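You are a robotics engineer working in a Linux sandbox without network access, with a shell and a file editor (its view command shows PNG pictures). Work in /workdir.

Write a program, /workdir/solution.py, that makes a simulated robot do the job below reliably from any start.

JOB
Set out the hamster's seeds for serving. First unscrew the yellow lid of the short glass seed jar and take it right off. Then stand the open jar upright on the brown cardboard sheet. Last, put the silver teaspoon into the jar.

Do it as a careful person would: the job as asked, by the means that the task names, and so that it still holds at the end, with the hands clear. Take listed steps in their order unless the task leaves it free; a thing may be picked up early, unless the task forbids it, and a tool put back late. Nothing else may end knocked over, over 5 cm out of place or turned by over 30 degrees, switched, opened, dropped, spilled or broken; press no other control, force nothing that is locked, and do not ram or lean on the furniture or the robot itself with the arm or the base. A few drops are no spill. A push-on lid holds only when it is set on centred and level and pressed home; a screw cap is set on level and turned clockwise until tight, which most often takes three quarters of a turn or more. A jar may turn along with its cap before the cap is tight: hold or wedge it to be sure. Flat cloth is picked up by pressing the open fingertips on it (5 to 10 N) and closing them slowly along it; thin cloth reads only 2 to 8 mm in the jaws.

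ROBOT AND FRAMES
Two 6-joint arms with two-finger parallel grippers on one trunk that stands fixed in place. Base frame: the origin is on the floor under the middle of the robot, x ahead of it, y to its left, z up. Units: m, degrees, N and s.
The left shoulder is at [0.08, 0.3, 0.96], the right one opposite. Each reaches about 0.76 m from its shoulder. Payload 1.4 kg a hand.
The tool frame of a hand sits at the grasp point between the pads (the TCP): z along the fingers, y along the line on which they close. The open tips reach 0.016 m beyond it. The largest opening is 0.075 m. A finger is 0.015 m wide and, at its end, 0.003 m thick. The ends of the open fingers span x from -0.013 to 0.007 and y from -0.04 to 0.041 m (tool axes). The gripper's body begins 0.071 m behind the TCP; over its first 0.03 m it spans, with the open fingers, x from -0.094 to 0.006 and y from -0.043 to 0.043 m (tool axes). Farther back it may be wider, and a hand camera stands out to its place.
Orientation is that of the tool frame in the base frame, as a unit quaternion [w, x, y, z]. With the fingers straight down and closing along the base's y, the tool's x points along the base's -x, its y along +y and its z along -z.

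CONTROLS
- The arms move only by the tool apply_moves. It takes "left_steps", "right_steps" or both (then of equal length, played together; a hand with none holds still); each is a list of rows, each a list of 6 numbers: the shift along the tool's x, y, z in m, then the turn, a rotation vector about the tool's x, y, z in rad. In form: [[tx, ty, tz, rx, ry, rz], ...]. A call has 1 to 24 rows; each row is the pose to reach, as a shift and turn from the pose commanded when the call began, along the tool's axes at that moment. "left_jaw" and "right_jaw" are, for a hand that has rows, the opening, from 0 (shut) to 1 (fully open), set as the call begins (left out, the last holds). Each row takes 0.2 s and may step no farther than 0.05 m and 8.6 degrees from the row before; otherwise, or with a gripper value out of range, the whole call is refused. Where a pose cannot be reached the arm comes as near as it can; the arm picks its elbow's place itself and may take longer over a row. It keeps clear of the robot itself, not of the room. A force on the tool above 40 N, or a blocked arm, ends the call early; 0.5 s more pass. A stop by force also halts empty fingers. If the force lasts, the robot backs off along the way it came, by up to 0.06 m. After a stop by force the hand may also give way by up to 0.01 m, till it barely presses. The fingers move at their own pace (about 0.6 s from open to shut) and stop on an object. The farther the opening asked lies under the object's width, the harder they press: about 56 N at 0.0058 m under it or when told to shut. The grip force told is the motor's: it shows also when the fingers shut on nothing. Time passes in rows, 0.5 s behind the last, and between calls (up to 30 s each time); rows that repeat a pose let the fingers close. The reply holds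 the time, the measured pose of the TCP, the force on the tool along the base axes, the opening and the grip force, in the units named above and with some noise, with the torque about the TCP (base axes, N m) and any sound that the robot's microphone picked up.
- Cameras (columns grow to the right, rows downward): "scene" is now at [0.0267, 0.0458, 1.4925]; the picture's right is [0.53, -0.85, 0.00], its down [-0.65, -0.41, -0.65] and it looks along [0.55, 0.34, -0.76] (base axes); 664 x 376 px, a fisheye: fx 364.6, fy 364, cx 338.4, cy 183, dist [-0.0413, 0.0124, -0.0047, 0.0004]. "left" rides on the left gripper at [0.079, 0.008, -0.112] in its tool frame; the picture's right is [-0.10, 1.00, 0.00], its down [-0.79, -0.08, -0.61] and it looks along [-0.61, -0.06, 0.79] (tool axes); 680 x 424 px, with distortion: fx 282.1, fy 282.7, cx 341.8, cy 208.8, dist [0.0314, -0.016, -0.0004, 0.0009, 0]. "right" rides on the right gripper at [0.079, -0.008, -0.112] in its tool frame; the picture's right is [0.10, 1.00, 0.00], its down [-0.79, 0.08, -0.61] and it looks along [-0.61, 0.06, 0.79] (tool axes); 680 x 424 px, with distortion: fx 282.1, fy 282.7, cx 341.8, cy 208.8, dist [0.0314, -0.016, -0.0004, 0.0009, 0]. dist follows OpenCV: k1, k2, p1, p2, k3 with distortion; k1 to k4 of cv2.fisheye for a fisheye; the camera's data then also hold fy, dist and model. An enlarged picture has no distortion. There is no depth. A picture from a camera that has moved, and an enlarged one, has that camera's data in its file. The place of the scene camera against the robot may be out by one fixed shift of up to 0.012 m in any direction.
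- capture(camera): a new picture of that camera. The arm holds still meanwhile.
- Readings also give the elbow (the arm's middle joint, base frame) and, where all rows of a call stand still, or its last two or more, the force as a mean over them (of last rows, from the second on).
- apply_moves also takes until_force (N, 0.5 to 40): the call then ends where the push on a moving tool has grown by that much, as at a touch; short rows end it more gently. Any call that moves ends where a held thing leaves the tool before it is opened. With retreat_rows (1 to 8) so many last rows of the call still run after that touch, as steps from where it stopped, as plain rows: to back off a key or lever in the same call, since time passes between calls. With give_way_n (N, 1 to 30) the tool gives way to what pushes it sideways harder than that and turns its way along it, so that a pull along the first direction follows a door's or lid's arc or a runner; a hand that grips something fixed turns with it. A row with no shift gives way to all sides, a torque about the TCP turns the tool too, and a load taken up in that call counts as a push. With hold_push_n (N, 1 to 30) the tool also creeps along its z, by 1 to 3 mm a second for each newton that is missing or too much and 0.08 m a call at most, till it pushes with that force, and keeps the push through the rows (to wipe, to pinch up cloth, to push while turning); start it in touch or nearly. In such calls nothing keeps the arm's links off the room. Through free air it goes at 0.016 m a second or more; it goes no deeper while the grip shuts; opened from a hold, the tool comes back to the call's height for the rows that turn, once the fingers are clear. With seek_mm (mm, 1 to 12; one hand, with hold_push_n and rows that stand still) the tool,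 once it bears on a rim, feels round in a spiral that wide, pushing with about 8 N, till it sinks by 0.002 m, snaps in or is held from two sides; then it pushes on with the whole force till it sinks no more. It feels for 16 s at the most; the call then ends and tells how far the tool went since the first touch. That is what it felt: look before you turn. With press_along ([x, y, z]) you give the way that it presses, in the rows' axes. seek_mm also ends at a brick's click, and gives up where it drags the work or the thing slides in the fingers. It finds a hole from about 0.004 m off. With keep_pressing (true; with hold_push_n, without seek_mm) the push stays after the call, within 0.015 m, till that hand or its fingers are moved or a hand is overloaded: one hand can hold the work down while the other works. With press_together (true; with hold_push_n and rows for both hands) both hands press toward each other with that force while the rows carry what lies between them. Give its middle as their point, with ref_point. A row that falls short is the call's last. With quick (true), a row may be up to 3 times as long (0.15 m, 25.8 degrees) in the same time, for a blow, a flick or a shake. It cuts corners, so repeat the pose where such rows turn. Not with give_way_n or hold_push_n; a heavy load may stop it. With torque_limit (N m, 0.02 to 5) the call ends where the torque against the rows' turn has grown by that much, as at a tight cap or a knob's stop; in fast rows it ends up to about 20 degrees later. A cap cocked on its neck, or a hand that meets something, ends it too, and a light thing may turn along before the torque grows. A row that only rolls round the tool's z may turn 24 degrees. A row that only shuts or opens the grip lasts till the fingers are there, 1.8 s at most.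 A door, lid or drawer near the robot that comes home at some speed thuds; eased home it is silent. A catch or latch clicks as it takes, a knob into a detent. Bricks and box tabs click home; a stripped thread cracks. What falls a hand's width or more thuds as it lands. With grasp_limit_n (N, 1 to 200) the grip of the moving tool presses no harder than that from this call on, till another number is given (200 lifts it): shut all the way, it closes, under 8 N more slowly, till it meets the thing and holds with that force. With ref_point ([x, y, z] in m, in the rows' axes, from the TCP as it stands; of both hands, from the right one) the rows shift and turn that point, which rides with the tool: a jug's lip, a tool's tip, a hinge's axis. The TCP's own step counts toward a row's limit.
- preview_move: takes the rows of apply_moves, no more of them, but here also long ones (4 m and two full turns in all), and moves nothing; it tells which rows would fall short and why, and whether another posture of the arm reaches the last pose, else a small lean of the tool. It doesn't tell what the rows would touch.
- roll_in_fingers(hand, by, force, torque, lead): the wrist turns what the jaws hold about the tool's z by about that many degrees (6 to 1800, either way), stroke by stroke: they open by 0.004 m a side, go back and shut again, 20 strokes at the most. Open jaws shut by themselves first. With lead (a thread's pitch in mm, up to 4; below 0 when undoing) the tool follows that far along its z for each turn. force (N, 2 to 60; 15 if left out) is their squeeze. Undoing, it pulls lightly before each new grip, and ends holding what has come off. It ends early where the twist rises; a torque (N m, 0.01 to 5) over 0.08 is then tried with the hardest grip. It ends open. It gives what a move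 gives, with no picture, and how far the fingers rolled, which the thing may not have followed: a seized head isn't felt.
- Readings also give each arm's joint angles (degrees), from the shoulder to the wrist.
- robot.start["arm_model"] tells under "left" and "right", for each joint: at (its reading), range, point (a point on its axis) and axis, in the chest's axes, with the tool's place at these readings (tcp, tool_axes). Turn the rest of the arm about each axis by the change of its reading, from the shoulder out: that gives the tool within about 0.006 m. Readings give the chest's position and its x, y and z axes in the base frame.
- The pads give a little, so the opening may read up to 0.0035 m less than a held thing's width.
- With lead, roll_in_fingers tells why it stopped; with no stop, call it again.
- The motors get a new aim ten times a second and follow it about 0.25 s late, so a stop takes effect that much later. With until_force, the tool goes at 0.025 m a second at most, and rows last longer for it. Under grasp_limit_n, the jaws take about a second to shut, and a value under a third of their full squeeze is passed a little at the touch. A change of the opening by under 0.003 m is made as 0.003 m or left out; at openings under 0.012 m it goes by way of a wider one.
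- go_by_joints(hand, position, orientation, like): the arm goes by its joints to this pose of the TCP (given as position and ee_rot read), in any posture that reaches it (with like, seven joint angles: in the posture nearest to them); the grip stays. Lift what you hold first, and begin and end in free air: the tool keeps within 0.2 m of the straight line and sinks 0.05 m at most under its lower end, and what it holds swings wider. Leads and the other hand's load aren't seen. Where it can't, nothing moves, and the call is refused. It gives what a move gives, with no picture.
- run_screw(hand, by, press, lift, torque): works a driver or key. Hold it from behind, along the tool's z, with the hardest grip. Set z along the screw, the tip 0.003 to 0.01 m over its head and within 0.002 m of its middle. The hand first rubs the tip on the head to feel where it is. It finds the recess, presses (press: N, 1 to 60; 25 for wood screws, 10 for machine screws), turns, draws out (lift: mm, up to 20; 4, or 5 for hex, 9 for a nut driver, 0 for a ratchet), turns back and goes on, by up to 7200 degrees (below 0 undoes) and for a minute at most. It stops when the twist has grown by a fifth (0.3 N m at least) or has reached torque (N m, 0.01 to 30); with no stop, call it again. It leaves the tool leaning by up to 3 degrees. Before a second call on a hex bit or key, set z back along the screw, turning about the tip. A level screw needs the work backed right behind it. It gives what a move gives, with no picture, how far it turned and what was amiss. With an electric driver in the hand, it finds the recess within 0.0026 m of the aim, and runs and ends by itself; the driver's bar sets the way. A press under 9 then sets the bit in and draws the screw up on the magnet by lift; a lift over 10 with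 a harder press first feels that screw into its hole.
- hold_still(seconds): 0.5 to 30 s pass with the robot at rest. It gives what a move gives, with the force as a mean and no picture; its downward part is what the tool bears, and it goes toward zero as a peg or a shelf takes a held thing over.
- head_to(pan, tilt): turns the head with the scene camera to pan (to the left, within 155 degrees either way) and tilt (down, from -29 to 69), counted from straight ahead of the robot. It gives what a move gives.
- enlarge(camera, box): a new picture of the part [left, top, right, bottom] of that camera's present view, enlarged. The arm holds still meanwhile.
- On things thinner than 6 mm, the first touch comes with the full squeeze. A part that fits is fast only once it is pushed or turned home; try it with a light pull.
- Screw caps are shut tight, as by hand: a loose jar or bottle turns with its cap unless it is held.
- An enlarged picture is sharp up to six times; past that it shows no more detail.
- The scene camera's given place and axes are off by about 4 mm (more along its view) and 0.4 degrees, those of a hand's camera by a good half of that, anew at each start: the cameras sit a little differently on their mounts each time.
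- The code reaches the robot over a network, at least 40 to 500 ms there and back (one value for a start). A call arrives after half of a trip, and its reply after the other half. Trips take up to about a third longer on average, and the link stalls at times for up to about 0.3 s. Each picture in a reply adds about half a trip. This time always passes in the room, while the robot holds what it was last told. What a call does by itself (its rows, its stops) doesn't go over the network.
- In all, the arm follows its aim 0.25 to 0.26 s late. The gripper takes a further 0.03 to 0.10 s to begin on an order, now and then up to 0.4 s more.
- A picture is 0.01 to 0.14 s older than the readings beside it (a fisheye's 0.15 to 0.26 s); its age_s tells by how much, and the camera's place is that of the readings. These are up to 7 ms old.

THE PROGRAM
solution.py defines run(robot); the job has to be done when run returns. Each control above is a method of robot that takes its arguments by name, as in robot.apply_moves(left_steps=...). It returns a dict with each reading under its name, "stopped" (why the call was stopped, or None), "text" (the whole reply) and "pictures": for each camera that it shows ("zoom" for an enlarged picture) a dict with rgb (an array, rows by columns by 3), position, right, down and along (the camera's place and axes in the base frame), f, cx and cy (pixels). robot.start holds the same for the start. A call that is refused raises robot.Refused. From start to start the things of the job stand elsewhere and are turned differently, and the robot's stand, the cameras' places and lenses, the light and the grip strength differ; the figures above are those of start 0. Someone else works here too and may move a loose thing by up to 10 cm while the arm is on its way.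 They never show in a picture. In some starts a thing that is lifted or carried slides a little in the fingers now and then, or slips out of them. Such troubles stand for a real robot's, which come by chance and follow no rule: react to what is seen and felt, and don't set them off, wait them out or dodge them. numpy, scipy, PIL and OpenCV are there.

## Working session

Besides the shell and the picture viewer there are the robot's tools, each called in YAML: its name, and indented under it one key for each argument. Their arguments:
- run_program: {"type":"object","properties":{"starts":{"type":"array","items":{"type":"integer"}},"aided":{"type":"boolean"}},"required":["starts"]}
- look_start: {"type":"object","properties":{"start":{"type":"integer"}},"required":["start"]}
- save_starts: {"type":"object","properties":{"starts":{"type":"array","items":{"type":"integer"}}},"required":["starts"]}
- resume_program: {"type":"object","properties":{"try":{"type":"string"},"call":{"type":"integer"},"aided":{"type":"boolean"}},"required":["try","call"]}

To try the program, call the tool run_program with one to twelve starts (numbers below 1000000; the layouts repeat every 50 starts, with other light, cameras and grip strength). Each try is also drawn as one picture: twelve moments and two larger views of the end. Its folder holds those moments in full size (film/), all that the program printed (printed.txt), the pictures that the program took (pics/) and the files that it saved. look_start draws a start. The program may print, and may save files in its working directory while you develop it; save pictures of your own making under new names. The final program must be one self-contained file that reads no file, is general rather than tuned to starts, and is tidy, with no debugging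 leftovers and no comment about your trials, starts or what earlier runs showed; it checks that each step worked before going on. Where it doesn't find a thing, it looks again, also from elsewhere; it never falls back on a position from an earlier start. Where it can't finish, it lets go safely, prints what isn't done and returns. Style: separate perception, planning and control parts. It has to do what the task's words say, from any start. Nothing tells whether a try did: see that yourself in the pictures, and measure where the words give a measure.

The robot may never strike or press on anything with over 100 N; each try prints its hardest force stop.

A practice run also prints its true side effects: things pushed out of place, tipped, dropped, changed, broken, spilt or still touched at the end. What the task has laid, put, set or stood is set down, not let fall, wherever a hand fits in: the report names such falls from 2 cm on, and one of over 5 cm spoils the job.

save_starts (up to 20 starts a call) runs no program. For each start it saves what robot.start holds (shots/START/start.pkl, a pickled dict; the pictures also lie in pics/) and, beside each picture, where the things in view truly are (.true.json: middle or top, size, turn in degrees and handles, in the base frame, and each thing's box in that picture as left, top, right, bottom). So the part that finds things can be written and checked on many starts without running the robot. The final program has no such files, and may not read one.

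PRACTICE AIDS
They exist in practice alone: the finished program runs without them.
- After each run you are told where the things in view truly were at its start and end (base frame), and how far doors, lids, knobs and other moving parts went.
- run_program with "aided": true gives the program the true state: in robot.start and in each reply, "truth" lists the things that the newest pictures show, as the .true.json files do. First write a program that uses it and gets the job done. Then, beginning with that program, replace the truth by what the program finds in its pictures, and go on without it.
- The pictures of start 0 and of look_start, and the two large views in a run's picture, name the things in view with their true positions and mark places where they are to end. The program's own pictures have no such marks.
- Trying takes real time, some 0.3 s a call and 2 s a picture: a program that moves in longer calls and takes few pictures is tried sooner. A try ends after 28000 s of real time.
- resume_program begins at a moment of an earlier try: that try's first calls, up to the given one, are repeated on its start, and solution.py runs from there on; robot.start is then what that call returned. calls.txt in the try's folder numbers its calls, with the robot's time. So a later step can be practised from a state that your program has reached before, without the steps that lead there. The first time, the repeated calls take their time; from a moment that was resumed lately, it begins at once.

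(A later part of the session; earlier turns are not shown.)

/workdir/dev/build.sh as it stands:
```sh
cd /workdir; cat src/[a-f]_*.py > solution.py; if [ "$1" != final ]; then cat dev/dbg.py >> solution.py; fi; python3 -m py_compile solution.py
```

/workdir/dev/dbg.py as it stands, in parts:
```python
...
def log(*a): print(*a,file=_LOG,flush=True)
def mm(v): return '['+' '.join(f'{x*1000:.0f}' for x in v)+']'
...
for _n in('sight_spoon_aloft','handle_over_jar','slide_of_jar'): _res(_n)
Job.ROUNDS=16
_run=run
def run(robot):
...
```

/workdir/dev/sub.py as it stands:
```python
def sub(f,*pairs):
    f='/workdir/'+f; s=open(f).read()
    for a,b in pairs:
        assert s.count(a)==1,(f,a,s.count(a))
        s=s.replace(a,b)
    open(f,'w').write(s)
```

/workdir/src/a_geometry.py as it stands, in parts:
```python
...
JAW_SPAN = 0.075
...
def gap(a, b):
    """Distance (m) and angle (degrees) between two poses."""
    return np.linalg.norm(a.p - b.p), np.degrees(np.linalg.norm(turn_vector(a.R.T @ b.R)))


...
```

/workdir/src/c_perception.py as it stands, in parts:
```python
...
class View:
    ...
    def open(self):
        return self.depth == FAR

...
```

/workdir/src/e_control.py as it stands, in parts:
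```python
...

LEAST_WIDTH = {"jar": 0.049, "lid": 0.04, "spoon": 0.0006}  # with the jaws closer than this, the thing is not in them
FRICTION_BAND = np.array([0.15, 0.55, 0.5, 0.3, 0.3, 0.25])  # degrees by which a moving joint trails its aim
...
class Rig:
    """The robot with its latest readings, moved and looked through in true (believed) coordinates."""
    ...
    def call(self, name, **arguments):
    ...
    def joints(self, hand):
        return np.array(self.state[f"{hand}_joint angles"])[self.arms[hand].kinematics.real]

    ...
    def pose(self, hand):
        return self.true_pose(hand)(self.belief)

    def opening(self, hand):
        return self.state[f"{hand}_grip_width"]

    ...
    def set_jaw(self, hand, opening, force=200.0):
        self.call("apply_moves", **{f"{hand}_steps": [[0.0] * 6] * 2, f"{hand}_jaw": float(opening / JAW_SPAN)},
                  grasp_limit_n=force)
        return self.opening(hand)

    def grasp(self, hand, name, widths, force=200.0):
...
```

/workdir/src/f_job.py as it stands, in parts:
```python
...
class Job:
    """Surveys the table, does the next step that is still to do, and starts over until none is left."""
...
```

```bash
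cd /workdir && grep -n "force\b\|stopped in" runs/030_start119/log.txt | cut -c1-330; grep -n -B16 -A22 "stopped in" runs/030_start119/log.txt | cut -c1-150 | head -100
```

```text
320: #208 324s L=24 p[455 103 819] d[0 -7 2] h-76 F[0 -1 0] T0.02 w0.6 jar[579 222 803]y173t0 spoon[440 70 757]y-84t18 stopped in row 5 (left hand): the held thing left the tool; the commanded pose is now the measured one ['stopped in row 5 (left hand): the held thing left the tool; the commanded pose is now the measured one']
321:!! aim_spoon the left arm was stopped: stopped in row 5 (left hand): the held thing left the tool; the commanded pose is now the measured one
322:!! insert_spoon the left arm was stopped: stopped in row 5 (left hand): the held thing left the tool; the commanded pose is now the measured one
332: #214 332s L=2 L_jaw=0.53 gl=200.0 p[424 137 765] d[-0 -9 7] h-46 F[-1 0 2] T0.04 w38.7 jar[579 222 803]y173t0 spoon[440 70 757]y-84t18 stopped in row 1 (left hand): the force on the tool passed its limit at 40 N (the readings are from after the stop); the commanded pose is now the measured one ['stopped in row 1 (left hand)
304- #194 299s L=2 L_jaw=1.0 gl=200.0 p[271 418 953] d[11 -3 -3] h-0 F[0 -1 -2] T0.01 w75.0 spoon[437 55 757]y-95t0  
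305- #195 304s L=21 p[442 97 865] d[3 -11 -0] h-95 F[-4 2 0] T0.02 w75.0 spoon[437 55 757]y-95t0  
306-spoon#196 left score 0.97 spoon[439 48] err[2 -7] y264 moved[1 -2] hand[-2 2 -1]
307- #197 306s L=2 L_jaw=0.53 gl=200.0 p[441 99 863] d[1 -9 -1] h-95 F[-2 2 0] T0.06 w40.0 spoon[437 55 757]y-95t0  
308- #198 308s L=8 p[443 91 787] d[1 -7 3] h-96 F[1 -1 2] T0.05 w40.0 spoon[437 55 757]y-95t0  
309-spoon#199 left score 0.74 spoon[439 48] err[2 -7] y264 moved[1 0] hand[-2 0 -0]
310- #200 310s L=2 p[445 90 789] d[-1 -7 3] h-96 F[-8 0 1] T0.01 w40.0 spoon[437 55 757]y-95t0  
311- #201 311s L=2 p[442 93 785] d[-1 -7 3] h-96 F[-1 -1 2] T-0.01 w40.0 spoon[437 55 757]y-95t0  
312- #202 312s L=5 p[442 91 772] d[-1 -7 3] h-96 F[-2 0 2] T-0.02 w40.0 spoon[437 55 757]y-95t0  
313- #203 314s L=3 p[443 91 766] d[-1 -7 3] h-96 F[-3 0 4] T-0.04 w40.0 spoon[437 55 757]y-95t0  
314- #204 315s L=3 p[443 90 766] d[-1 -7 3] h-95 F[-5 1 4] T-0.09 w40.0 spoon[437 55 757]y-95t0  
315- #205 316s L=3 p[443 91 766] d[-1 -7 3] h-95 F[-4 1 7] T0.06 w39.7 spoon[437 55 757]y-95t0  
316--> lower True
317- #206 319s L=2 L_jaw=0.0 gl=20.0 p[445 89 765] d[-1 -7 3] h-96 F[-5 0 6] T0.04 w7.1 spoon[437 54 757]y-94t0  
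318- #207 321s L=6 p[443 91 791] d[-0 -7 2] h-96 F[0 1 -2] T0.0 w7.1 spoon[436 56 782]y-95t1  
319-== aim_spoon
320: #208 324s L=24 p[455 103 819] d[0 -7 2] h-76 F[0 -1 0] T0.02 w0.6 jar[579 222 803]y173t0 spoon[440 70 757]y-84t18 stopped in row 5 (left hand): t
321:!! aim_spoon the left arm was stopped: stopped in row 5 (left hand): the held thing left the tool; the commanded pose is now the measured one
322:!! insert_spoon the left arm was stopped: stopped in row 5 (left hand): the held thing left the tool; the commanded pose is now the measured one
323-== withdraw
324-== lay_down
325- #209 326s L=10 p[419 137 785] d[-0 -9 6] h-46 F[3 -1 -2] T-0.04 w0.6 jar[579 222 803]y173t0 spoon[440 70 757]y-84t18  
326- #210 328s L=5 p[418 137 773] d[-0 -9 7] h-46 F[-1 0 2] T0.02 w0.6 jar[579 222 803]y173t0 spoon[440 70 757]y-84t18  
327- #211 329s L=3 p[420 136 766] d[-0 -9 7] h-47 F[-2 0 2] T0.0 w0.6 jar[579 222 803]y173t0 spoon[440 70 757]y-84t18  
328- #212 330s L=3 p[421 136 764] d[0 -9 7] h-47 F[-5 1 5] T-0.03 w0.6 jar[579 222 803]y173t0 spoon[440 70 757]y-84t18  
329- #213 332s L=3 p[421 136 764] d[0 -9 7] h-46 F[-5 2 10] T-0.04 w0.6 jar[579 222 803]y173t0 spoon[440 70 757]y-84t18  
330--> lower True
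331-== release
332: #214 332s L=2 L_jaw=0.53 gl=200.0 p[424 137 765] d[-0 -9 7] h-46 F[-1 0 2] T0.04 w38.7 jar[579 222 803]y173t0 spoon[440 70 757]y-84t18 stopped in
333- #215 334s L=6 p[398 159 803] d[0 -8 6] h-46 F[3 -2 -2] T0.04 w9.3 jar[579 222 803]y173t0 spoon[440 70 757]y-84t18  
334-note spoon [451 105] y-46 score 1.00 err[11 35] y-84
335- #216 338s L=15 p[271 424 952] d[9 -3 -4] h-0 F[0 0 -1] T0.04 w9.3 jar[579 222 803]y173t0 spoon[440 70 757]y-84t18  
336-== survey
337-note jar [590 214] y0 score 1.00 err[11 -8] y173
338-note sheet [573 213] y120 score 0.58 err[4 -9] y-56
339-look#218 scene s1.0 sheet0.86 jar1.00 table1.00 table1.00 jar[585 214] err[6 -8]  
340-look#219 scene s0.7 sheet0.86 jar0.98 jar[585 214] err[6 -8]  
341-note lid [606 -66] y0 score 0.92 err[4 -8] y61
342-note spoon [442 64] y275 score 0.99 err[2 -6] y-84
343-spoon#220 scene score 0.94 spoon[442 64] err[2 -6] y275 moved[-0 0] 
344-== insert_spoon ('left', np.float64(-0.033), 0, 50, False)
345-== take_spoon ('left', np.float64(-0.033), 0, 50, False)
346- #222 344s L=2 L_jaw=1.0 gl=200.0 p[271 426 955] d[9 -3 -4] h-0 F[-2 -2 -2] T-0.01 w75.0 spoon[440 70 757]y-84t18  
347- #223 348s L=19 p[441 111 863] d[2 -10 -1] h-85 F[-7 4 -1] T-0.01 w75.0 spoon[440 70 757]y-84t18  
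348-spoon#224 left score 0.96 spoon[443 63] err[3 -7] y274 moved[1 -1] hand[-1 1 -0]
349- #225 350s L=2 L_jaw=0.53 gl=200.0 p[441 111 862] d[1 -9 -1] h-85 F[-2 1 1] T0.04 w40.0 spoon[440 70 757]y-84t18  
350- #226 352s L=8 p[440 106 784] d[0 -7 3] h-86 F[-1 -1 0] T0.03 w40.0 spoon[440 70 757]y-84t18  
351-spoon#227 left score 0.71 spoon[443 63] err[3 -7] y273 moved[0 0] hand[-1 0 0]
352- #228 353s L=2 p[441 106 785] d[-1 -7 3] h-87 F[-4 1 1] T0.0 w40.0 spoon[440 70 757]y-84t18  
353- #229 355s L=5 p[436 110 767] d[-0 -7 3] h-87 F[-2 -1 2] T-0.01 w40.0 spoon[440 70 757]y-84t18  
354- #230 356s L=3 p[436 108 765] d[-0 -7 3] h-87 F[-7 3 6] T0.0 w39.7 spoon[440 70 757]y-84t18  
```

```bash
cd /workdir && grep -n -B32 -A6 "!! unscrew" runs/030_start120/log.txt | cut -c1-170 | head -60
```

```text
23- #17 28s R=2 p[537 -159 778] d[5 -2 7] h84 F[-1 0 1] T-0.01 w75.0 jar[531 -108 799]y13t0 lid[531 -108 844]y13t0  
24- #18 30s R=6 p[538 -109 771] d[2 -2 7] h84 F[-1 -2 2] T0.07 w75.0 jar[531 -108 799]y13t0 lid[531 -108 844]y13t0  
25- #19 31s R=2 p[543 -110 773] d[2 -2 7] h84 F[-4 1 2] T-0.01 w75.0 jar[531 -108 799]y13t0 lid[531 -108 844]y13t0  
26- #20 33s R=2 R_jaw=0.0 gl=200.0 p[543 -109 773] d[2 -2 7] h84 F[-3 0 2] T-0.04 w64.1 jar[531 -108 799]y13t0 lid[531 -108 844]y13t0  
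27-look#21 scene s0.9 jar0.78 table1.00 table0.76 jar[541 -107] err[10 1]  
28-== approach ('left', np.float64(-67.5), 22, np.float64(0.099))
29- #22 40s L=22 p[487 6 905] d[-4 2 -12] h-68 F[-2 1 3] T0.03 w75.0 jar[531 -108 799]y13t0 lid[531 -108 844]y13t0  
30-look#23 left s3.1 jar0.67 table0.91 jar[539 -104] err[8 4]  
31- #24 42s L=4 p[507 -31 883] d[9 8 -20] h-68 F[-4 2 1] T-0.05 w75.0 jar[531 -108 799]y13t0 lid[531 -108 844]y13t0  
32-look#25 left s3.2 jar0.60 table1.00 jar[537 -102] err[6 6]  
33- #26 44s L=3 p[516 -57 868] d[10 12 -17] h-68 F[-4 3 1] T-0.03 w75.0 jar[531 -108 799]y13t0 lid[531 -108 844]y13t0  
34-look#27 left s2.3 jar0.45 table0.00 jar[537 -102] err[6 6]  {'jar': False, 'table': False}
35-look#28 scene s0.3 jar0.76 table0.47 table0.77 jar[537 -102] err[6 6]  
36- #29 47s L=2 p[520 -57 872] d[10 12 -17] h-68 F[-3 2 1] T0.0 w75.0 jar[531 -108 799]y13t0 lid[531 -108 844]y13t0  
37- #30 49s L=2 p[516 -54 866] d[9 12 -17] h-67 F[0 1 2] T0.04 w75.0 jar[531 -108 799]y13t0 lid[531 -108 844]y13t0  
38- #31 50s L=2 p[517 -58 870] d[10 12 -17] h-67 F[-3 2 -1] T0.03 w75.0 jar[531 -108 799]y13t0 lid[531 -108 844]y13t0  
39- #32 52s L=6 p[537 -102 854] d[10 13 -19] h-68 F[-5 3 1] T-0.04 w75.0 jar[531 -108 799]y13t0 lid[531 -108 844]y13t0  
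40- #33 53s L=2 p[536 -99 851] d[10 13 -19] h-67 F[2 0 0] T-0.05 w75.0 jar[531 -108 799]y13t0 lid[531 -108 844]y13t0  
41-== unscrew
42- #34 55s L=8 p[533 -99 847] d[11 11 -22] h-100 F[-12 4 0] T0.05 w75.0 jar[531 -108 799]y13t0 lid[531 -108 844]y13t0  
43- #35 56s L=2 p[539 -99 853] d[11 11 -22] h-100 F[-11 4 0] T0.05 w75.0 jar[531 -108 799]y13t0 lid[531 -108 844]y13t0  
44- #36 58s L=2 p[538 -100 853] d[11 11 -22] h-100 F[-4 2 1] T-0.01 w75.0 jar[531 -108 799]y13t0 lid[531 -108 844]y13t0  
45- #37 60s L=2 L_jaw=0.0 gl=200.0 p[539 -99 847] d[11 11 -22] h-100 F[6 -4 1] T0.06 w53.8 jar[531 -108 799]y13t0 lid[531 -108 844]y13t0  
46- #38 63s L=15 p[533 -101 855] d[8 14 -17] h-36 F[-2 2 1] T-0.12 w53.8 jar[529 -108 800]y14t1 lid[530 -109 845]y77t1  
47- #39 65s L=5 p[531 -98 856] d[8 14 -17] h-36 F[2 -1 -3] T-0.08 w53.8 jar[527 -105 800]y14t2 lid[527 -106 846]y77t2  
48- #40 67s L=4 p[532 -97 854] d[8 14 -17] h-35 F[-2 1 3] T-0.06 w53.8 jar[528 -105 800]y14t1 lid[528 -106 845]y78t1  
49- #41 68s L=2 L_jaw=0.93 gl=200.0 p[532 -98 854] d[8 14 -17] h-36 F[-1 0 0] T0.02 w69.8 jar[528 -105 799]y14t1 lid[528 -106 845]y77t1  
50- #42 72s L=15 p[538 -98 844] d[10 11 -22] h-99 F[-13 4 0] T0.08 w69.8 jar[528 -105 799]y14t1 lid[528 -106 845]y77t1  
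51- #43 73s L=2 p[539 -99 854] d[11 11 -22] h-100 F[-8 2 1] T0.06 w69.8 jar[528 -105 799]y14t1 lid[528 -106 845]y77t1  
52- #44 74s L=2 p[536 -99 845] d[10 11 -22] h-100 F[5 -2 -1] T0.0 w69.8 jar[528 -105 799]y14t1 lid[528 -106 845]y77t1  
53- #45 76s L=2 p[537 -99 852] d[10 11 -22] h-100 F[-1 1 -2] T-0.03 w69.8 jar[528 -105 799]y14t1 lid[528 -106 845]y77t1  
54- #46 77s L=2 L_jaw=0.0 gl=200.0 p[538 -99 854] d[10 11 -22] h-100 F[8 -4 -2] T0.02 w0.0 jar[528 -105 799]y14t1 lid[528 -106 845]y77t1  
55:!! unscrew the left hand missed the lid
56-!! open_jar the left hand missed the lid
57-== withdraw
58-== release
59- #47 79s L=2 L_jaw=1.0 gl=200.0 p[538 -99 855] d[11 11 -22] h-100 F[5 -2 0] T-0.03 w75.0 jar[528 -105 799]y14t1 lid[528 -106 845]y77t1  
60- #48 81s L=8 p[550 -31 882] d[10 11 -22] h-100 F[12 -3 -1] T0.0 w75.0 jar[528 -105 799]y14t1 lid[528 -106 845]y77t1  
61-== release
```

```bash
cd /workdir && grep -ho "gl=20.0 .* w[0-9.]*" runs/02[5-9]*/log.txt runs/030*/log.txt | sed 's/.* w//' | sort -n | uniq -c | awk '{printf "%s:%s ",$2,$1}'; echo; python3 - <<'E'
exec(open('dev/sub.py').read())
sub('src/e_control.py',
('"spoon": 0.0006}','"spoon": 0.0011}'),
('''        self.call("apply_moves", **{f"{hand}_steps": [[0.0] * 6] * 2, f"{hand}_jaw": float(opening / JAW_SPAN)},
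                  grasp_limit_n=force)
        return self.opening(hand)
''','''        """Move the jaws; if a stop by force halts them as they open, open them again. Returns the opening."""
        order = {f"{hand}_steps": [[0.0] * 6] * 2, f"{hand}_jaw": float(opening / JAW_SPAN), "grasp_limit_n": force}
        for _ in range(3 if opening else 1):
            if not self.call("apply_moves", **order)["stopped"]:
                break
        return self.opening(hand)
'''))
sub('dev/dbg.py',("Job.ROUNDS=16\n",'''import json as _json
_SL=open('settle.txt','w'); _IN=[None]
_play=Rig.play
def _play2(self,hand,postures,**k):
    q0=self.joints(hand); l0=self.lead[hand].copy()
    try: return _play(self,hand,postures,**k)
    finally: print(_json.dumps(dict(h=hand,n=len(postures),s=_IN[0],q0=q0.tolist(),goal=postures[-1].tolist(),qs=np.round(postures,3).tolist(),q1=self.joints(hand).tolist(),l0=l0.tolist(),l1=self.lead[hand].tolist(),load=hand in self.loads)),file=_SL,flush=True)
Rig.play=_play2
_settle=Rig.settle
def _settle2(self,hand,goal,near=0.0015):
    _IN[0]=_N[0]; n=_N[0]
    try: _settle(self,hand,goal,near)
    finally: _IN[0]=None
    if _N[0]>n: log(f'settled {_N[0]-n} near{near} {mm(self.pose(hand).p-goal.p)} a{gap(self.pose(hand),goal)[1]:.1f}')
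Rig.settle=_settle2
Job.ROUNDS=16
'''))
E
sh dev/build.sh
```

```text
1.8:5 4.8:1 5.0:2 5.2:1 5.3:1 5.9:3 6.0:3 6.1:1 6.2:6 6.3:7 6.4:1 6.5:2 6.6:12 6.7:5 6.8:4 6.9:5 7.0:16 7.1:3 7.2:5 7.3:7 7.4:5 7.6:1 7.7:2 8.0:1 8.1:1 8.4:1 26.7:1 26.8:1 
```

run_program:
  starts: [124,125,126,127,128,129,170,150]
  aided: true

```text
start 124: the program ran to its end; ended at 375 s after 201 calls; force stops 0; side effects: none; picture: runs/031_start124/film.png
truly, at the start (base frame, m): seed jar middle [0.485, -0.148, 0.799], turned 94.0 degrees; cardboard offcut middle [0.52, 0.17, 0.752], turned 110.0 degrees; teaspoon middle [0.601, 0.01, 0.757], turned 5.0 degrees; seed jar lid middle [0.485, -0.148, 0.844], turned 94.0 degrees; direction lever middle [0.754, 0.261, 0.814], turned to -24.0 degrees (shut -24.0, open 24.0); speed dial middle [0.762, 0.313, 0.802], turned to 0.0 degrees (shut -120.0, open 120.0); belt switch middle [0.762, 0.368, 0.798], turned to -11.0 degrees (shut -11.0, open 11.0); lantern switch middle [0.762, 0.22, 0.798], turned to -11.0 degrees (shut -11.0, open 11.0); water dish middle [0.75, 0.13, 0.765], turned -90.0 degrees; lap reset button middle [0.814, 0.234, 0.814], slid to -0.0 (shut 0.0, open 0.002)
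truly, at the end (base frame, m): seed jar middle [0.524, 0.172, 0.803], turned 125.0 degrees; cardboard offcut middle [0.52, 0.17, 0.752], turned 110.0 degrees; teaspoon middle [0.515, 0.165, 0.828], turned 49.0 degrees
truly, parts that move: direction lever turns from -24 (shut) to 24 (open) degrees: -24 at the start, -24 to -24 on the way, -24 at the end; speed dial turns from -120 (shut) to 120 (open) degrees: 0 at the start, 0 to 0 on the way, 0 at the end; belt switch turns from -11 (shut) to 11 (open) degrees: -11 at the start, -11 to -11 on the way, -11 at the end; lantern switch turns from -11 (shut) to 11 (open) degrees: -11 at the start, -11 to -11 on the way, -11 at the end; lap reset button slides from 0 (shut) to 2 (open) mm: -0 at the start, -0 to -0 on the way, -0 at the end; spray bottle trigger turns from 0 (shut) to 20 (open) degrees: -0 at the start, -0 to -0 on the way, -0 at the end
Starting over, as the spoon is not where it was.
Starting over, as the spoon slipped out of the left hand.
Done: the open jar stands on the cardboard sheet with the teaspoon in it.

start 125: the program ran to its end; ended at 341 s after 211 calls; force stops 0; side effects: none; picture: runs/031_start125/film.png
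truly, at the start (base frame, m): seed jar middle [0.42, -0.079, 0.799], turned -150.0 degrees; cardboard offcut middle [0.563, 0.264, 0.752], turned -107.0 degrees; teaspoon middle [0.561, 0.029, 0.757], turned 83.0 degrees; seed jar lid middle [0.42, -0.079, 0.844], turned -150.0 degrees; lantern switch middle [0.712, 0.27, 0.798], turned to -11.0 degrees (shut -11.0, open 11.0); speed dial middle [0.712, 0.363, 0.802], turned to 0.0 degrees (shut -120.0, open 120.0); water dish middle [0.7, 0.18, 0.765], turned -90.0 degrees; lap reset button middle [0.764, 0.284, 0.814], slid to -0.0 (shut 0.0, open 0.002); sponge middle [0.7, 0.07, 0.766]
truly, at the end (base frame, m): seed jar middle [0.565, 0.266, 0.803], turned -108.0 degrees; cardboard offcut middle [0.563, 0.264, 0.752], turned -107.0 degrees; teaspoon middle [0.561, 0.254, 0.831], turned 75.0 degrees; seed jar lid middle [0.437, 0.278, 0.757], turned -149.0 degrees
truly, parts that move: lantern switch turns from -11 (shut) to 11 (open) degrees: -11 at the start, -11 to -11 on the way, -11 at the end; speed dial turns from -120 (shut) to 120 (open) degrees: 0 at the start, 0 to 0 on the way, 0 at the end; lap reset button slides from 0 (shut) to 2 (open) mm: -0 at the start, -0 to -0 on the way, -0 at the end; direction lever turns from -24 (shut) to 24 (open) degrees: -24 at the start, -24 to -24 on the way, -24 at the end; belt switch turns from -11 (shut) to 11 (open) degrees: -11 at the start, -11 to -11 on the way, -11 at the end
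Done: the open jar stands on the cardboard sheet with the teaspoon in it.

start 126: the program ran to its end; ended at 361 s after 229 calls; force stops 0; side effects: none; picture: runs/031_start126/film.png
truly, at the start (base frame, m): seed jar middle [0.644, -0.083, 0.799], turned 47.0 degrees; cardboard offcut middle [0.542, 0.144, 0.752], turned 7.0 degrees; teaspoon middle [0.482, 0.007, 0.757], turned -100.0 degrees; seed jar lid middle [0.644, -0.083, 0.844], turned 47.0 degrees; speed dial middle [0.762, 0.313, 0.802], turned to 0.0 degrees (shut -120.0, open 120.0); lantern switch middle [0.762, 0.22, 0.798], turned to -11.0 degrees (shut -11.0, open 11.0); water dish middle [0.75, 0.13, 0.765], turned -90.0 degrees; lap reset button middle [0.814, 0.234, 0.814], slid to -0.0 (shut 0.0, open 0.002)
truly, at the end (base frame, m): seed jar middle [0.548, 0.144, 0.803], turned 77.0 degrees; cardboard offcut middle [0.543, 0.144, 0.752], turned 7.0 degrees; teaspoon middle [0.535, 0.14, 0.833], turned 33.0 degrees
truly, parts that move: speed dial turns from -120 (shut) to 120 (open) degrees: 0 at the start, 0 to 0 on the way, 0 at the end; lantern switch turns from -11 (shut) to 11 (open) degrees: -11 at the start, -11 to -11 on the way, -11 at the end; lap reset button slides from 0 (shut) to 2 (open) mm: -0 at the start, -0 to -0 on the way, -0 at the end; spray bottle trigger turns from 0 (shut) to 20 (open) degrees: -0 at the start, -0 to -0 on the way, -0 at the end; direction lever turns from -24 (shut) to 24 (open) degrees: -24 at the start, -24 to -24 on the way, -24 at the end; belt switch turns from -11 (shut) to 11 (open) degrees: -11 at the start, -11 to -11 on the way, -11 at the end
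Done: the open jar stands on the cardboard sheet with the teaspoon in it.

start 127: the program ran to its end; ended at 565 s after 297 calls; force stops 1, the hardest at 40 N; side effects: none; picture: runs/031_start127/film.png
truly, at the start (base frame, m): seed jar middle [0.529, -0.156, 0.799], turned -55.0 degrees; cardboard offcut middle [0.5, 0.105, 0.752], turned 18.0 degrees; teaspoon middle [0.396, -0.164, 0.757], turned 68.0 degrees; seed jar lid middle [0.529, -0.156, 0.844], turned -55.0 degrees; belt switch middle [0.662, 0.318, 0.798], turned to -11.0 degrees (shut -11.0, open 11.0); speed dial middle [0.662, 0.263, 0.802], turned to 0.0 degrees (shut -120.0, open 120.0); direction lever middle [0.654, 0.211, 0.814], turned to -24.0 degrees (shut -24.0, open 24.0); lantern switch middle [0.662, 0.17, 0.798], turned to -11.0 degrees (shut -11.0, open 11.0); lap reset button middle [0.714, 0.184, 0.814], slid to -0.0 (shut 0.0, open 0.002); water dish middle [0.65, 0.08, 0.765], turned -90.0 degrees; sponge middle [0.65, -0.03, 0.766]; cardboard mini crate middle [0.704, 0.58, 0.763], turned -54.0 degrees; dusting brush middle [0.83, 0.252, 0.831], turned -91.0 degrees
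truly, at the end (base frame, m): seed jar middle [0.534, 0.153, 0.803], turned -13.0 degrees; cardboard offcut middle [0.526, 0.152, 0.752], turned 24.0 degrees; teaspoon middle [0.532, 0.139, 0.836], turned 88.0 degrees; seed jar lid middle [0.375, -0.012, 0.757], turned -103.0 degrees; belt switch middle [0.662, 0.318, 0.798], turned to -11.0 degrees (shut -11.0, open 11.0)
truly, parts that move: belt switch turns from -11 (shut) to 11 (open) degrees: -11 at the start, -11 to -11 on the way, -11 at the end; speed dial turns from -120 (shut) to 120 (open) degrees: 0 at the start, 0 to 0 on the way, 0 at the end; direction lever turns from -24 (shut) to 24 (open) degrees: -24 at the start, -24 to -24 on the way, -24 at the end; lantern switch turns from -11 (shut) to 11 (open) degrees: -11 at the start, -11 to -11 on the way, -11 at the end; lap reset button slides from 0 (shut) to 2 (open) mm: -0 at the start, -0 to -0 on the way, -0 at the end; spray bottle trigger turns from 0 (shut) to 20 (open) degrees: -0 at the start, -0 to -0 on the way, -0 at the end
Starting over, as the jar slipped out of the right hand.
Starting over, as the spoon does not show over the jar.
Done: the open jar stands on the cardboard sheet with the teaspoon in it.

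start 128: the program ran to its end; ended at 491 s after 242 calls; force stops 0; side effects: none; picture: runs/031_start128/film.png
truly, at the start (base frame, m): seed jar middle [0.429, -0.106, 0.799], turned 104.0 degrees; cardboard offcut middle [0.462, 0.215, 0.752], turned 4.0 degrees; teaspoon middle [0.409, 0.061, 0.757], turned -124.0 degrees; seed jar lid middle [0.429, -0.106, 0.844], turned 104.0 degrees; lantern switch middle [0.712, 0.27, 0.798], turned to -11.0 degrees (shut -11.0, open 11.0); speed dial middle [0.712, 0.363, 0.802], turned to 0.0 degrees (shut -120.0, open 120.0); water dish middle [0.7, 0.18, 0.765], turned -90.0 degrees; sponge middle [0.7, 0.07, 0.766]
truly, at the end (base frame, m): seed jar middle [0.464, 0.215, 0.803], turned 144.0 degrees; cardboard offcut middle [0.462, 0.215, 0.752], turned 4.0 degrees; teaspoon middle [0.463, 0.201, 0.833], turned 94.0 degrees
truly, parts that move: lantern switch turns from -11 (shut) to 11 (open) degrees: -11 at the start, -11 to -11 on the way, -11 at the end; speed dial turns from -120 (shut) to 120 (open) degrees: 0 at the start, 0 to 0 on the way, 0 at the end; spray bottle trigger turns from 0 (shut) to 20 (open) degrees: -0 at the start, -0 to -0 on the way, -0 at the end; direction lever turns from -24 (shut) to 24 (open) degrees: -24 at the start, -24 to -24 on the way, -24 at the end; lap reset button slides from 0 (shut) to 2 (open) mm: -0 at the start, -0 to -0 on the way, -0 at the end; belt switch turns from -11 (shut) to 11 (open) degrees: -11 at the start, -11 to -11 on the way, -11 at the end
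Starting over, as the spoon slipped out of the left hand.
Done: the open jar stands on the cardboard sheet with the teaspoon in it.

start 129: the program ran to its end; ended at 289 s after 175 calls; force stops 0; side effects: none; picture: runs/031_start129/film.png
truly, at the start (base frame, m): seed jar middle [0.435, -0.143, 0.799], turned 69.0 degrees; cardboard offcut middle [0.389, 0.207, 0.752], turned -171.0 degrees; teaspoon middle [0.372, 0.082, 0.757], turned 135.0 degrees; seed jar lid middle [0.435, -0.143, 0.844], turned 69.0 degrees; direction lever middle [0.654, 0.261, 0.814], turned to -24.0 degrees (shut -24.0, open 24.0); speed dial middle [0.662, 0.313, 0.802], turned to 0.0 degrees (shut -120.0, open 120.0); belt switch middle [0.662, 0.368, 0.798], turned to -11.0 degrees (shut -11.0, open 11.0); lantern switch middle [0.662, 0.22, 0.798], turned to -11.0 degrees (shut -11.0, open 11.0); water dish middle [0.65, 0.13, 0.765], turned -90.0 degrees; lap reset button middle [0.714, 0.234, 0.814], slid to -0.0 (shut 0.0, open 0.002); sponge middle [0.65, 0.02, 0.766]; dusting brush middle [0.83, 0.302, 0.831], turned -91.0 degrees; brush pot middle [0.83, 0.32, 0.793], turned -90.0 degrees; red mini plate middle [0.747, 0.571, 0.808], turned -82.0 degrees
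truly, at the end (base frame, m): seed jar middle [0.396, 0.203, 0.803], turned 101.0 degrees; cardboard offcut middle [0.39, 0.207, 0.752], turned -171.0 degrees; teaspoon middle [0.401, 0.209, 0.829], turned -121.0 degrees; belt switch middle [0.662, 0.368, 0.798], turned to -11.0 degrees (shut -11.0, open 11.0); speed dial middle [0.662, 0.313, 0.802], turned to 0.0 degrees (shut -120.0, open 120.0); direction lever middle [0.654, 0.261, 0.814], turned to -24.0 degrees (shut -24.0, open 24.0)
truly, parts that move: direction lever turns from -24 (shut) to 24 (open) degrees: -24 at the start, -24 to -24 on the way, -24 at the end; speed dial turns from -120 (shut) to 120 (open) degrees: 0 at the start, 0 to 0 on the way, 0 at the end; belt switch turns from -11 (shut) to 11 (open) degrees: -11 at the start, -11 to -11 on the way, -11 at the end; lantern switch turns from -11 (shut) to 11 (open) degrees: -11 at the start, -11 to -11 on the way, -11 at the end; lap reset button slides from 0 (shut) to 2 (open) mm: -0 at the start, -0 to -0 on the way, -0 at the end; spray bottle trigger turns from 0 (shut) to 20 (open) degrees: -0 at the start, -0 to -0 on the way, -0 at the end
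Starting over, as the jar has slid in the fingers.
Starting over, as the spoon is not where it was.
Done: the open jar stands on the cardboard sheet with the teaspoon in it.

start 170: the program ran to its end; ended at 403 s after 254 calls; force stops 0; side effects: none; picture: runs/031_start170/film.png
truly, at the start (base frame, m): seed jar middle [0.531, -0.108, 0.799], turned 13.0 degrees; cardboard offcut middle [0.619, 0.277, 0.752], turned 46.0 degrees; teaspoon middle [0.671, -0.064, 0.757], turned -115.0 degrees; seed jar lid middle [0.531, -0.108, 0.844], turned 13.0 degrees; direction lever middle [0.754, 0.311, 0.814], turned to -24.0 degrees (shut -24.0, open 24.0); lantern switch middle [0.762, 0.27, 0.798], turned to -11.0 degrees (shut -11.0, open 11.0); speed dial middle [0.762, 0.363, 0.802], turned to 0.0 degrees (shut -120.0, open 120.0); water dish middle [0.75, 0.18, 0.765], turned -90.0 degrees; belt switch middle [0.762, 0.418, 0.798], turned to -11.0 degrees (shut -11.0, open 11.0); lap reset button middle [0.814, 0.284, 0.814], slid to -0.0 (shut 0.0, open 0.002); sponge middle [0.75, 0.07, 0.766]
truly, at the end (base frame, m): seed jar middle [0.625, 0.284, 0.803], turned 33.0 degrees; cardboard offcut middle [0.619, 0.278, 0.752], turned 46.0 degrees; teaspoon middle [0.628, 0.273, 0.83], turned 117.0 degrees; seed jar lid middle [0.501, 0.119, 0.757], turned -42.0 degrees
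truly, parts that move: direction lever turns from -24 (shut) to 24 (open) degrees: -24 at the start, -24 to -24 on the way, -24 at the end; lantern switch turns from -11 (shut) to 11 (open) degrees: -11 at the start, -11 to -11 on the way, -11 at the end; speed dial turns from -120 (shut) to 120 (open) degrees: 0 at the start, 0 to 0 on the way, 0 at the end; belt switch turns from -11 (shut) to 11 (open) degrees: -11 at the start, -11 to -11 on the way, -11 at the end; lap reset button slides from 0 (shut) to 2 (open) mm: -0 at the start, -0 to -0 on the way, -0 at the end; spray bottle trigger turns from 0 (shut) to 20 (open) degrees: -0 at the start, -0 to -0 on the way, -0 at the end
Starting over, as the jar has slid in the fingers.
Starting over, as the jar has slid in the fingers.
Done: the open jar stands on the cardboard sheet with the teaspoon in it.

start 150: the program ran to its end; ended at 359 s after 228 calls; force stops 0; side effects: none; picture: runs/031_start150/film.png
truly, at the start (base frame, m): seed jar middle [0.601, -0.068, 0.799], turned -46.0 degrees; cardboard offcut middle [0.539, 0.235, 0.752], turned 58.0 degrees; teaspoon middle [0.49, 0.062, 0.757], turned 117.0 degrees; seed jar lid middle [0.601, -0.068, 0.844], turned -46.0 degrees; lantern switch middle [0.712, 0.27, 0.798], turned to -11.0 degrees (shut -11.0, open 11.0); speed dial middle [0.712, 0.363, 0.802], turned to 0.0 degrees (shut -120.0, open 120.0); water dish middle [0.7, 0.18, 0.765], turned -90.0 degrees; lap reset button middle [0.764, 0.284, 0.814], slid to -0.0 (shut 0.0, open 0.002); sponge middle [0.7, 0.07, 0.766]
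truly, at the end (base frame, m): seed jar middle [0.543, 0.225, 0.803], turned -8.0 degrees; cardboard offcut middle [0.539, 0.235, 0.752], turned 58.0 degrees; teaspoon middle [0.544, 0.231, 0.83], turned -30.0 degrees
truly, parts that move: lantern switch turns from -11 (shut) to 11 (open) degrees: -11 at the start, -11 to -11 on the way, -11 at the end; speed dial turns from -120 (shut) to 120 (open) degrees: 0 at the start, 0 to 0 on the way, 0 at the end; lap reset button slides from 0 (shut) to 2 (open) mm: -0 at the start, -0 to -0 on the way, -0 at the end; spray bottle trigger turns from 0 (shut) to 20 (open) degrees: -0 at the start, -0 to -0 on the way, -0 at the end; direction lever turns from -24 (shut) to 24 (open) degrees: -24 at the start, -24 to -24 on the way, -24 at the end; belt switch turns from -11 (shut) to 11 (open) degrees: -11 at the start, -11 to -11 on the way, -11 at the end
Done: the open jar stands on the cardboard sheet with the teaspoon in it.
```

```bash
cd /workdir && grep -n "note sheet\|^!!\|stopped in\|== move_jar\|== take_spoon" runs/031_start127/log.txt | cut -c1-140; grep -n -B26 -A14 "!! move_jar" runs/031_start127/log.txt | cut -c1-150 | head -60
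```

```text
7:note sheet [492 114] y18 score 0.92 err[-8 9] y18
38:== move_jar
78:note sheet [498 108] y18 score 0.94 err[-2 3] y18
198:note sheet [525 153] y24 score 0.83 err[-1 0] y24
204:== move_jar
222: #148 279s R=13 p[513 -90 834] d[0 2 -1] h23 F[3 2 0] T0.0 w48.8 jar[502 -96 799]y-37t1 stopped in row 13 (right hand): the held thing l
224:!! move_jar the jar slipped out of the right hand
232:note sheet [525 153] y24 score 0.83 err[-1 0] y24
238:== move_jar
296:note sheet [531 153] y24 score 0.57 err[5 1] y24
303:== take_spoon ('right', np.float64(-0.02), 0, 70, False)
335:note sheet [531 153] y24 score 0.57 err[5 1] y24
342:== take_spoon ('left', np.float64(-0.033), 0, 50, False)
357: #244 447s L=2 L_jaw=0.0 gl=20.0 p[421 52 766] d[4 -7 8] h-40 F[-1 0 -1] T0.02 w10.8 spoon[444 30 757]y-40t0 stopped in row 1 (left hand
366:!! aim_spoon the spoon does not show over the jar
367:!! insert_spoon the spoon does not show over the jar
384:note sheet [531 153] y24 score 0.57 err[5 1] y24
391:== take_spoon ('left', np.float64(-0.033), 0, 60, False)
435:note sheet [534 153] y24 score 0.57 err[8 1] y24
198-note sheet [525 153] y24 score 0.83 err[-1 0] y24
199-look#131 scene s0.3 sheet1.00 jar1.00 table1.00 table1.00 jar[497 -185] err[6 1]  
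200-look#132 scene s1.4 jar0.88 table1.00 jar[496 -185] err[5 1]  
201-note lid [382 -12] y0 score 0.94 err[7 0] y-103
202-note spoon [400 -164] y70 score 0.98 err[4 0] y68
203-spoon#133 scene score 0.96 spoon[400 -163] err[4 1] y68 moved[-0 1] 
204-== move_jar
205-== approach ('right', np.float64(14.743), 35, np.float64(0.055))
206- #134 257s R=16 p[379 -219 878] d[1 4 1] h14 F[4 0 0] T0.04 w75.0 jar[491 -186 799]y-62t0  
207-look#135 right s1.3 sheet0.98 jar0.53 table1.00 jar[496 -185] err[5 1]  
208- #136 260s R=4 p[425 -204 850] d[1 3 1] h15 F[-4 -1 0] T0.01 w75.0 jar[491 -186 799]y-62t0  
209-look#137 right s0.7 sheet0.98 jar0.57 table1.00 jar[496 -185] err[5 1]  
210- #138 262s R=3 p[457 -196 833] d[1 3 1] h15 F[-2 -2 2] T-0.01 w75.0 jar[491 -186 799]y-62t0  
211-look#139 right s1.0 jar1.00 table1.00 jar[496 -185] err[5 1]  
212- #140 264s R=2 p[454 -196 831] d[1 2 1] h15 F[-1 1 -2] T-0.05 w75.0 jar[491 -186 799]y-62t0  
213-settled 1 near0.0015 [1 1 -0] a0.3
214- #141 266s R=6 p[494 -185 803] d[1 2 1] h15 F[-3 -1 2] T0.05 w75.0 jar[491 -186 799]y-62t0  
215- #142 269s R=2 R_jaw=0.0 gl=40.0 p[495 -185 803] d[1 2 1] h15 F[-2 -1 1] T0.0 w63.6 jar[491 -187 799]y-62t0  
216-look#144 scene s0.1 sheet1.00 table0.93 table0.94 jar[496 -185] err[5 2]  
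217--> glance False
218- #145 273s R=3 p[488 -188 811] d[1 2 1] h15 F[-2 -1 -2] T0.01 w63.6 jar[484 -190 806]y-62t2  
219- #146 274s R=3 p[490 -186 815] d[1 2 1] h15 F[1 0 -4] T0.01 w63.6 jar[486 -189 810]y-62t2  
220-settled 2 near0.004 [-3 -0 -4] a1.1
221--> slide_of_jar 0.0
222- #148 279s R=13 p[513 -90 834] d[0 2 -1] h23 F[3 2 0] T0.0 w48.8 jar[502 -96 799]y-37t1 stopped in row 13 (right hand): the held thing left the to
223-note jar [517 -90] y0 score 1.00 err[15 6] y-37
224:!! move_jar the jar slipped out of the right hand
225-== withdraw
226-== release
227- #149 280s R=2 R_jaw=1.0 gl=200.0 p[512 -90 833] d[0 2 -1] h23 F[-1 0 0] T0.0 w74.8 jar[502 -97 799]y-37t0  
228- #150 283s R=8 p[454 -114 871] d[0 2 0] h22 F[4 1 -2] T0.1 w74.8 jar[502 -97 799]y-37t0  
229- #151 288s R=18 p[270 -401 950] d[6 1 -3] h0 F[1 0 -2] T-0.04 w74.8 jar[502 -97 799]y-37t0  
230-== survey
231-note jar [506 -94] y0 score 0.98 err[4 3] y-37
232-note sheet [525 153] y24 score 0.83 err[-1 0] y24
233-look#153 scene s0.3 sheet1.00 jar1.00 table1.00 table1.00 jar[506 -96] err[4 1]  
234-look#154 scene s1.0 jar0.88 table1.00 jar[506 -96] err[4 1]  
235-note lid [382 -12] y0 score 0.94 err[7 0] y-103
236-note spoon [400 -162] y70 score 0.99 err[4 2] y68
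237-spoon#155 scene score 0.96 spoon[399 -164] err[3 0] y68 moved[-1 -2] 
238-== move_jar
```

View /workdir/runs/031_start127/film.png

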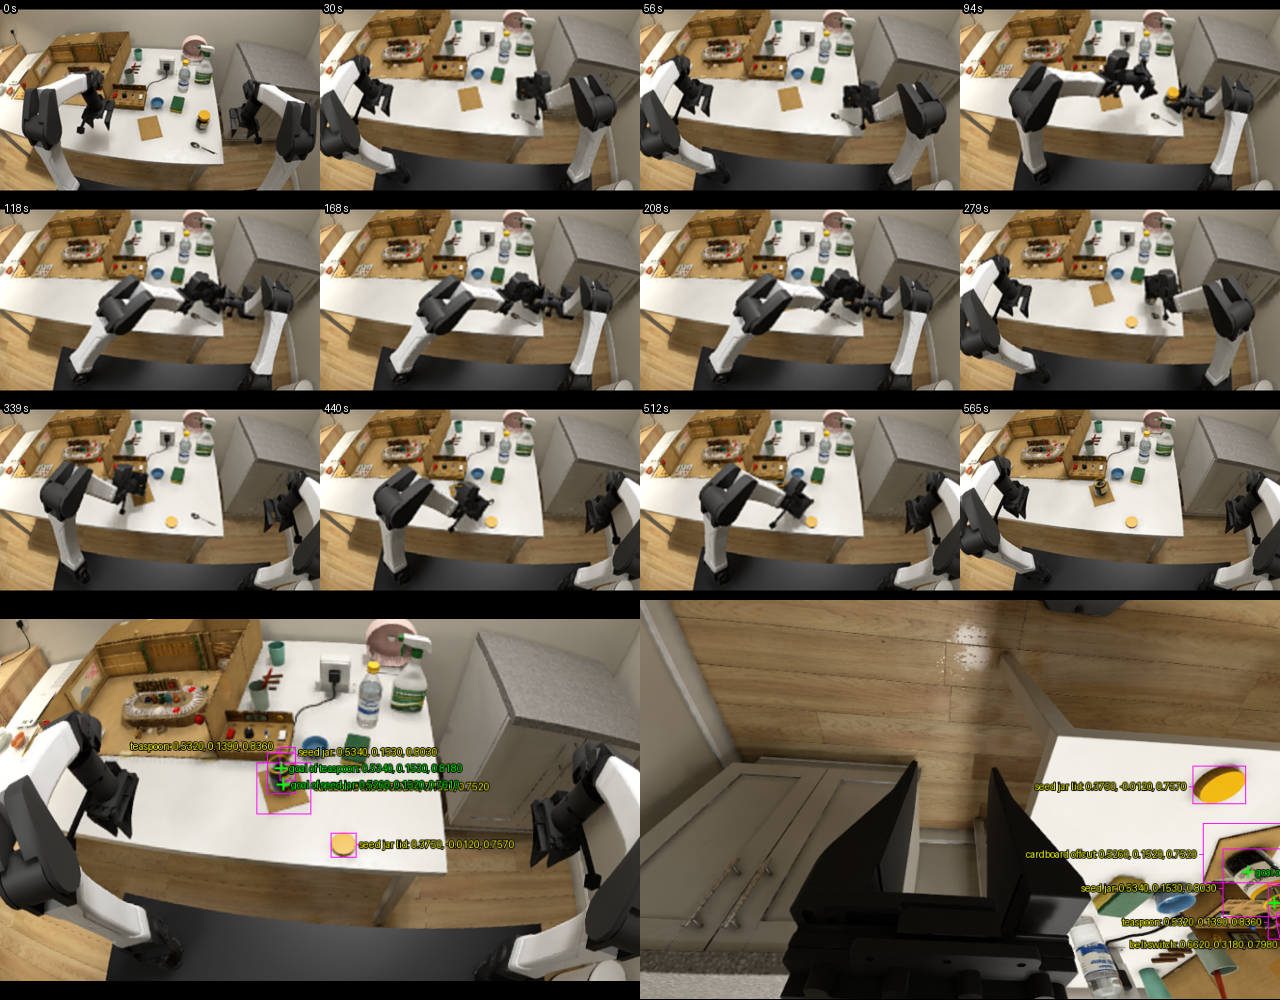

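```bash
cd /workdir && sed -n '342,368p' runs/031_start127/log.txt | cut -c1-150; sed -n '172,197p' runs/031_start127/log.txt | cut -c1-140; ls runs/031_start127/v*.jpg | xargs -n1 basename | tr '\n' ' '
```

```text
== take_spoon ('left', np.float64(-0.033), 0, 50, False)
 #232 425s L=2 L_jaw=1.0 gl=200.0 p[274 423 954] d[11 1 -4] h-0 F[1 0 0] T0.07 w75.0 spoon[444 30 757]y-40t0  
 #233 429s L=19 p[413 55 861] d[7 -9 -0] h-40 F[-6 3 0] T0.0 w75.0 spoon[444 30 757]y-40t0  
spoon#234 left score 0.97 spoon[451 28] err[7 -2] y320 moved[1 -0] hand[-2 1 -0]
 #235 432s L=2 L_jaw=0.53 gl=200.0 p[412 56 861] d[6 -8 -1] h-40 F[-2 2 0] T0.0 w40.0 spoon[444 30 757]y-40t0  
 #236 434s L=8 p[417 56 784] d[4 -6 7] h-40 F[0 -1 3] T0.01 w40.0 spoon[444 30 757]y-40t0  
spoon#237 left score 0.63 spoon[451 28] err[7 -2] y321 moved[0 0] hand[-0 -1 1]
 #238 437s L=2 p[416 58 782] d[4 -7 8] h-39 F[-2 0 2] T0.01 w40.0 spoon[444 30 757]y-40t0  
 #239 438s L=2 p[417 56 784] d[4 -7 8] h-39 F[-2 2 0] T-0.03 w40.0 spoon[444 30 757]y-40t0  
settled 1 near0.003 [-0 1 -1] a0.2
 #240 440s L=5 p[417 57 770] d[4 -7 8] h-39 F[0 -1 1] T-0.03 w40.0 spoon[444 30 757]y-40t0  
 #241 441s L=3 p[417 57 766] d[4 -7 8] h-39 F[-2 1 4] T-0.05 w40.0 spoon[444 30 757]y-40t0  
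 #242 443s L=3 p[417 56 766] d[4 -7 8] h-39 F[-5 4 10] T-0.17 w39.8 spoon[444 30 757]y-40t0  
 #243 444s L=3 p[417 56 765] d[4 -7 8] h-40 F[-7 6 14] T-0.08 w39.8 spoon[444 30 757]y-40t0  
-> lower True
 #244 447s L=2 L_jaw=0.0 gl=20.0 p[421 52 766] d[4 -7 8] h-40 F[-1 0 -1] T0.02 w10.8 spoon[444 30 757]y-40t0 stopped in row 1 (left hand): the force o
 #245 449s L=6 p[418 55 802] d[4 -6 7] h-40 F[0 0 -3] T0.0 w10.8 spoon[444 30 757]y-40t0  
== aim_spoon
 #246 455s L=24 p[509 115 1015] d[3 -1 5] h73 F[-7 0 -3] T0.0 w10.8 jar[534 153 803]y-13t0 spoon[444 30 757]y-40t0  
 #247 458s L=11 p[541 157 995] d[4 -0 5] h96 F[-2 0 0] T0.0 w10.8 jar[534 153 803]y-13t0 spoon[444 30 757]y-40t0  
 #248 460s L=3 p[540 156 987] d[4 -0 5] h96 F[0 0 1] T0.03 w10.8 jar[534 153 803]y-13t0 spoon[444 30 757]y-40t0  
settled 1 near0.003 [0 -1 0] a0.4
look#249 scene s1.2 sheet0.91 jar1.00 jar[540 153] err[6 -0]  
-> sight_spoon_aloft (array([371, 298]), np.float64(0.0651085324341636))
!! aim_spoon the spoon does not show over the jar
!! insert_spoon the spoon does not show over the jar
== withdraw
 #114 212s L=3 p[502 -191 888] d[-0 -4 6] h-50 F[-1 1 -2] T0.01 w54.1 jar[491 -183 800]y-62t3 lid[489 -183 893]y-111t4  
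settled 1 near0.005 [1 -1 2] a0.2
look#115 scene s0.1 table0.92 table0.85 jar[502 -192] err[11 -9]  
-> glance False
== lay_down
 #116 219s L=18 p[386 -19 789] d[2 -7 7] h-44 F[2 -3 -2] T-0.08 w54.1 jar[491 -183 800]y-62t3 lid[373 -14 795]y-107t20  
 #117 220s L=5 p[387 -16 779] d[3 -7 7] h-44 F[-1 0 2] T-0.03 w54.1 jar[491 -183 800]y-62t3 lid[374 -12 785]y-106t20  
 #118 222s L=4 p[388 -19 771] d[3 -7 7] h-44 F[0 0 2] T0.02 w54.1 jar[491 -183 800]y-62t3 lid[376 -14 777]y-106t19  
 #119 224s L=3 p[391 -20 769] d[3 -7 7] h-44 F[-2 2 1] T-0.01 w54.1 jar[491 -183 800]y-62t3 lid[378 -15 775]y-106t19  
 #120 225s L=3 p[389 -20 767] d[3 -7 7] h-44 F[1 1 2] T-0.05 w54.1 jar[491 -183 800]y-62t3 lid[377 -14 773]y-106t19  
 #121 227s L=3 p[390 -20 765] d[3 -7 7] h-44 F[-2 2 2] T0.02 w54.1 jar[491 -183 800]y-62t3 lid[377 -14 771]y-106t19  
 #122 228s L=3 p[389 -20 764] d[3 -7 7] h-44 F[-1 0 3] T-0.03 w54.1 jar[491 -183 800]y-62t3 lid[377 -14 771]y-106t19  
 #123 230s L=3 p[390 -19 764] d[3 -7 7] h-44 F[-3 1 6] T0.01 w54.1 jar[491 -183 800]y-62t3 lid[377 -14 771]y-106t19  
-> lower True
== release
 #124 231s L=2 L_jaw=1.0 gl=200.0 p[386 -23 765] d[3 -7 8] h-45 F[-3 1 6] T0.11 w74.8 jar[491 -184 800]y-63t3 lid[375 -12 757]y-103t0  
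 #125 233s L=6 p[361 7 792] d[3 -7 8] h-44 F[4 -4 -5] T-0.05 w75.0 jar[491 -184 800]y-62t3 lid[375 -12 757]y-103t0  
note lid [390 -17] y51 score 1.00 err[15 -5] y-103
== release
 #126 234s R=2 R_jaw=1.0 gl=200.0 p[497 -187 775] d[-3 -0 1] h73 F[0 0 1] T0.08 w75.0 jar[491 -186 799]y-63t0 lid[375 -12 757]y-103t0  
 #127 237s R=8 p[477 -262 783] d[2 -1 0] h72 F[-2 2 1] T-0.02 w75.0 jar[491 -186 799]y-62t0 lid[375 -12 757]y-103t0  
== withdraw
 #128 242s L=20 p[271 424 956] d[10 0 0] h1 F[0 0 -2] T0.04 w75.0 jar[491 -186 799]y-62t0 lid[375 -12 757]y-103t0  
 #129 248s R=23 p[267 -402 947] d[6 1 -3] h-0 F[3 -1 0] T0.01 w75.0 jar[491 -186 799]y-62t0 lid[375 -12 757]y-103t0  
== survey
note jar [498 -184] y0 score 0.98 err[7 2] y-62
v006_scene.jpg v007_scene.jpg v008_scene.jpg v010_right.jpg v012_right.jpg v014_right.jpg v020_scene.jpg v026_scene.jpg v027_right.jpg v037_scene.jpg v038_scene.jpg v039_scene.jpg v041_right.jpg v043_right.jpg v045_right.jpg v050_scene.jpg v053_left.jpg v055_left.jpg v057_left.jpg v115_scene.jpg v131_scene.jpg v132_scene.jpg v133_scene.jpg v135_right.jpg v137_right.jpg v139_right.jpg v144_scene.jpg v153_scene.jpg v154_scene.jpg v155_scene.jpg v157_left.jpg v159_left.jpg v161_left.jpg v167_scene.jpg v189_scene.jpg v190_left.jpg v201_scene.jpg v202_scene.jpg v203_scene.jpg v206_right.jpg v209_right.jpg v228_scene.jpg v229_scene.jpg v230_scene.jpg v234_left.jpg v237_left.jpg v249_scene.jpg v260_scene.jpg v261_scene.jpg v262_scene.jpg v266_left.jpg v269_left.jpg v281_scene.jpg v284_scene.jpg v294_scene.jpg v295_scene.jpg v296_scene.jpg 
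```

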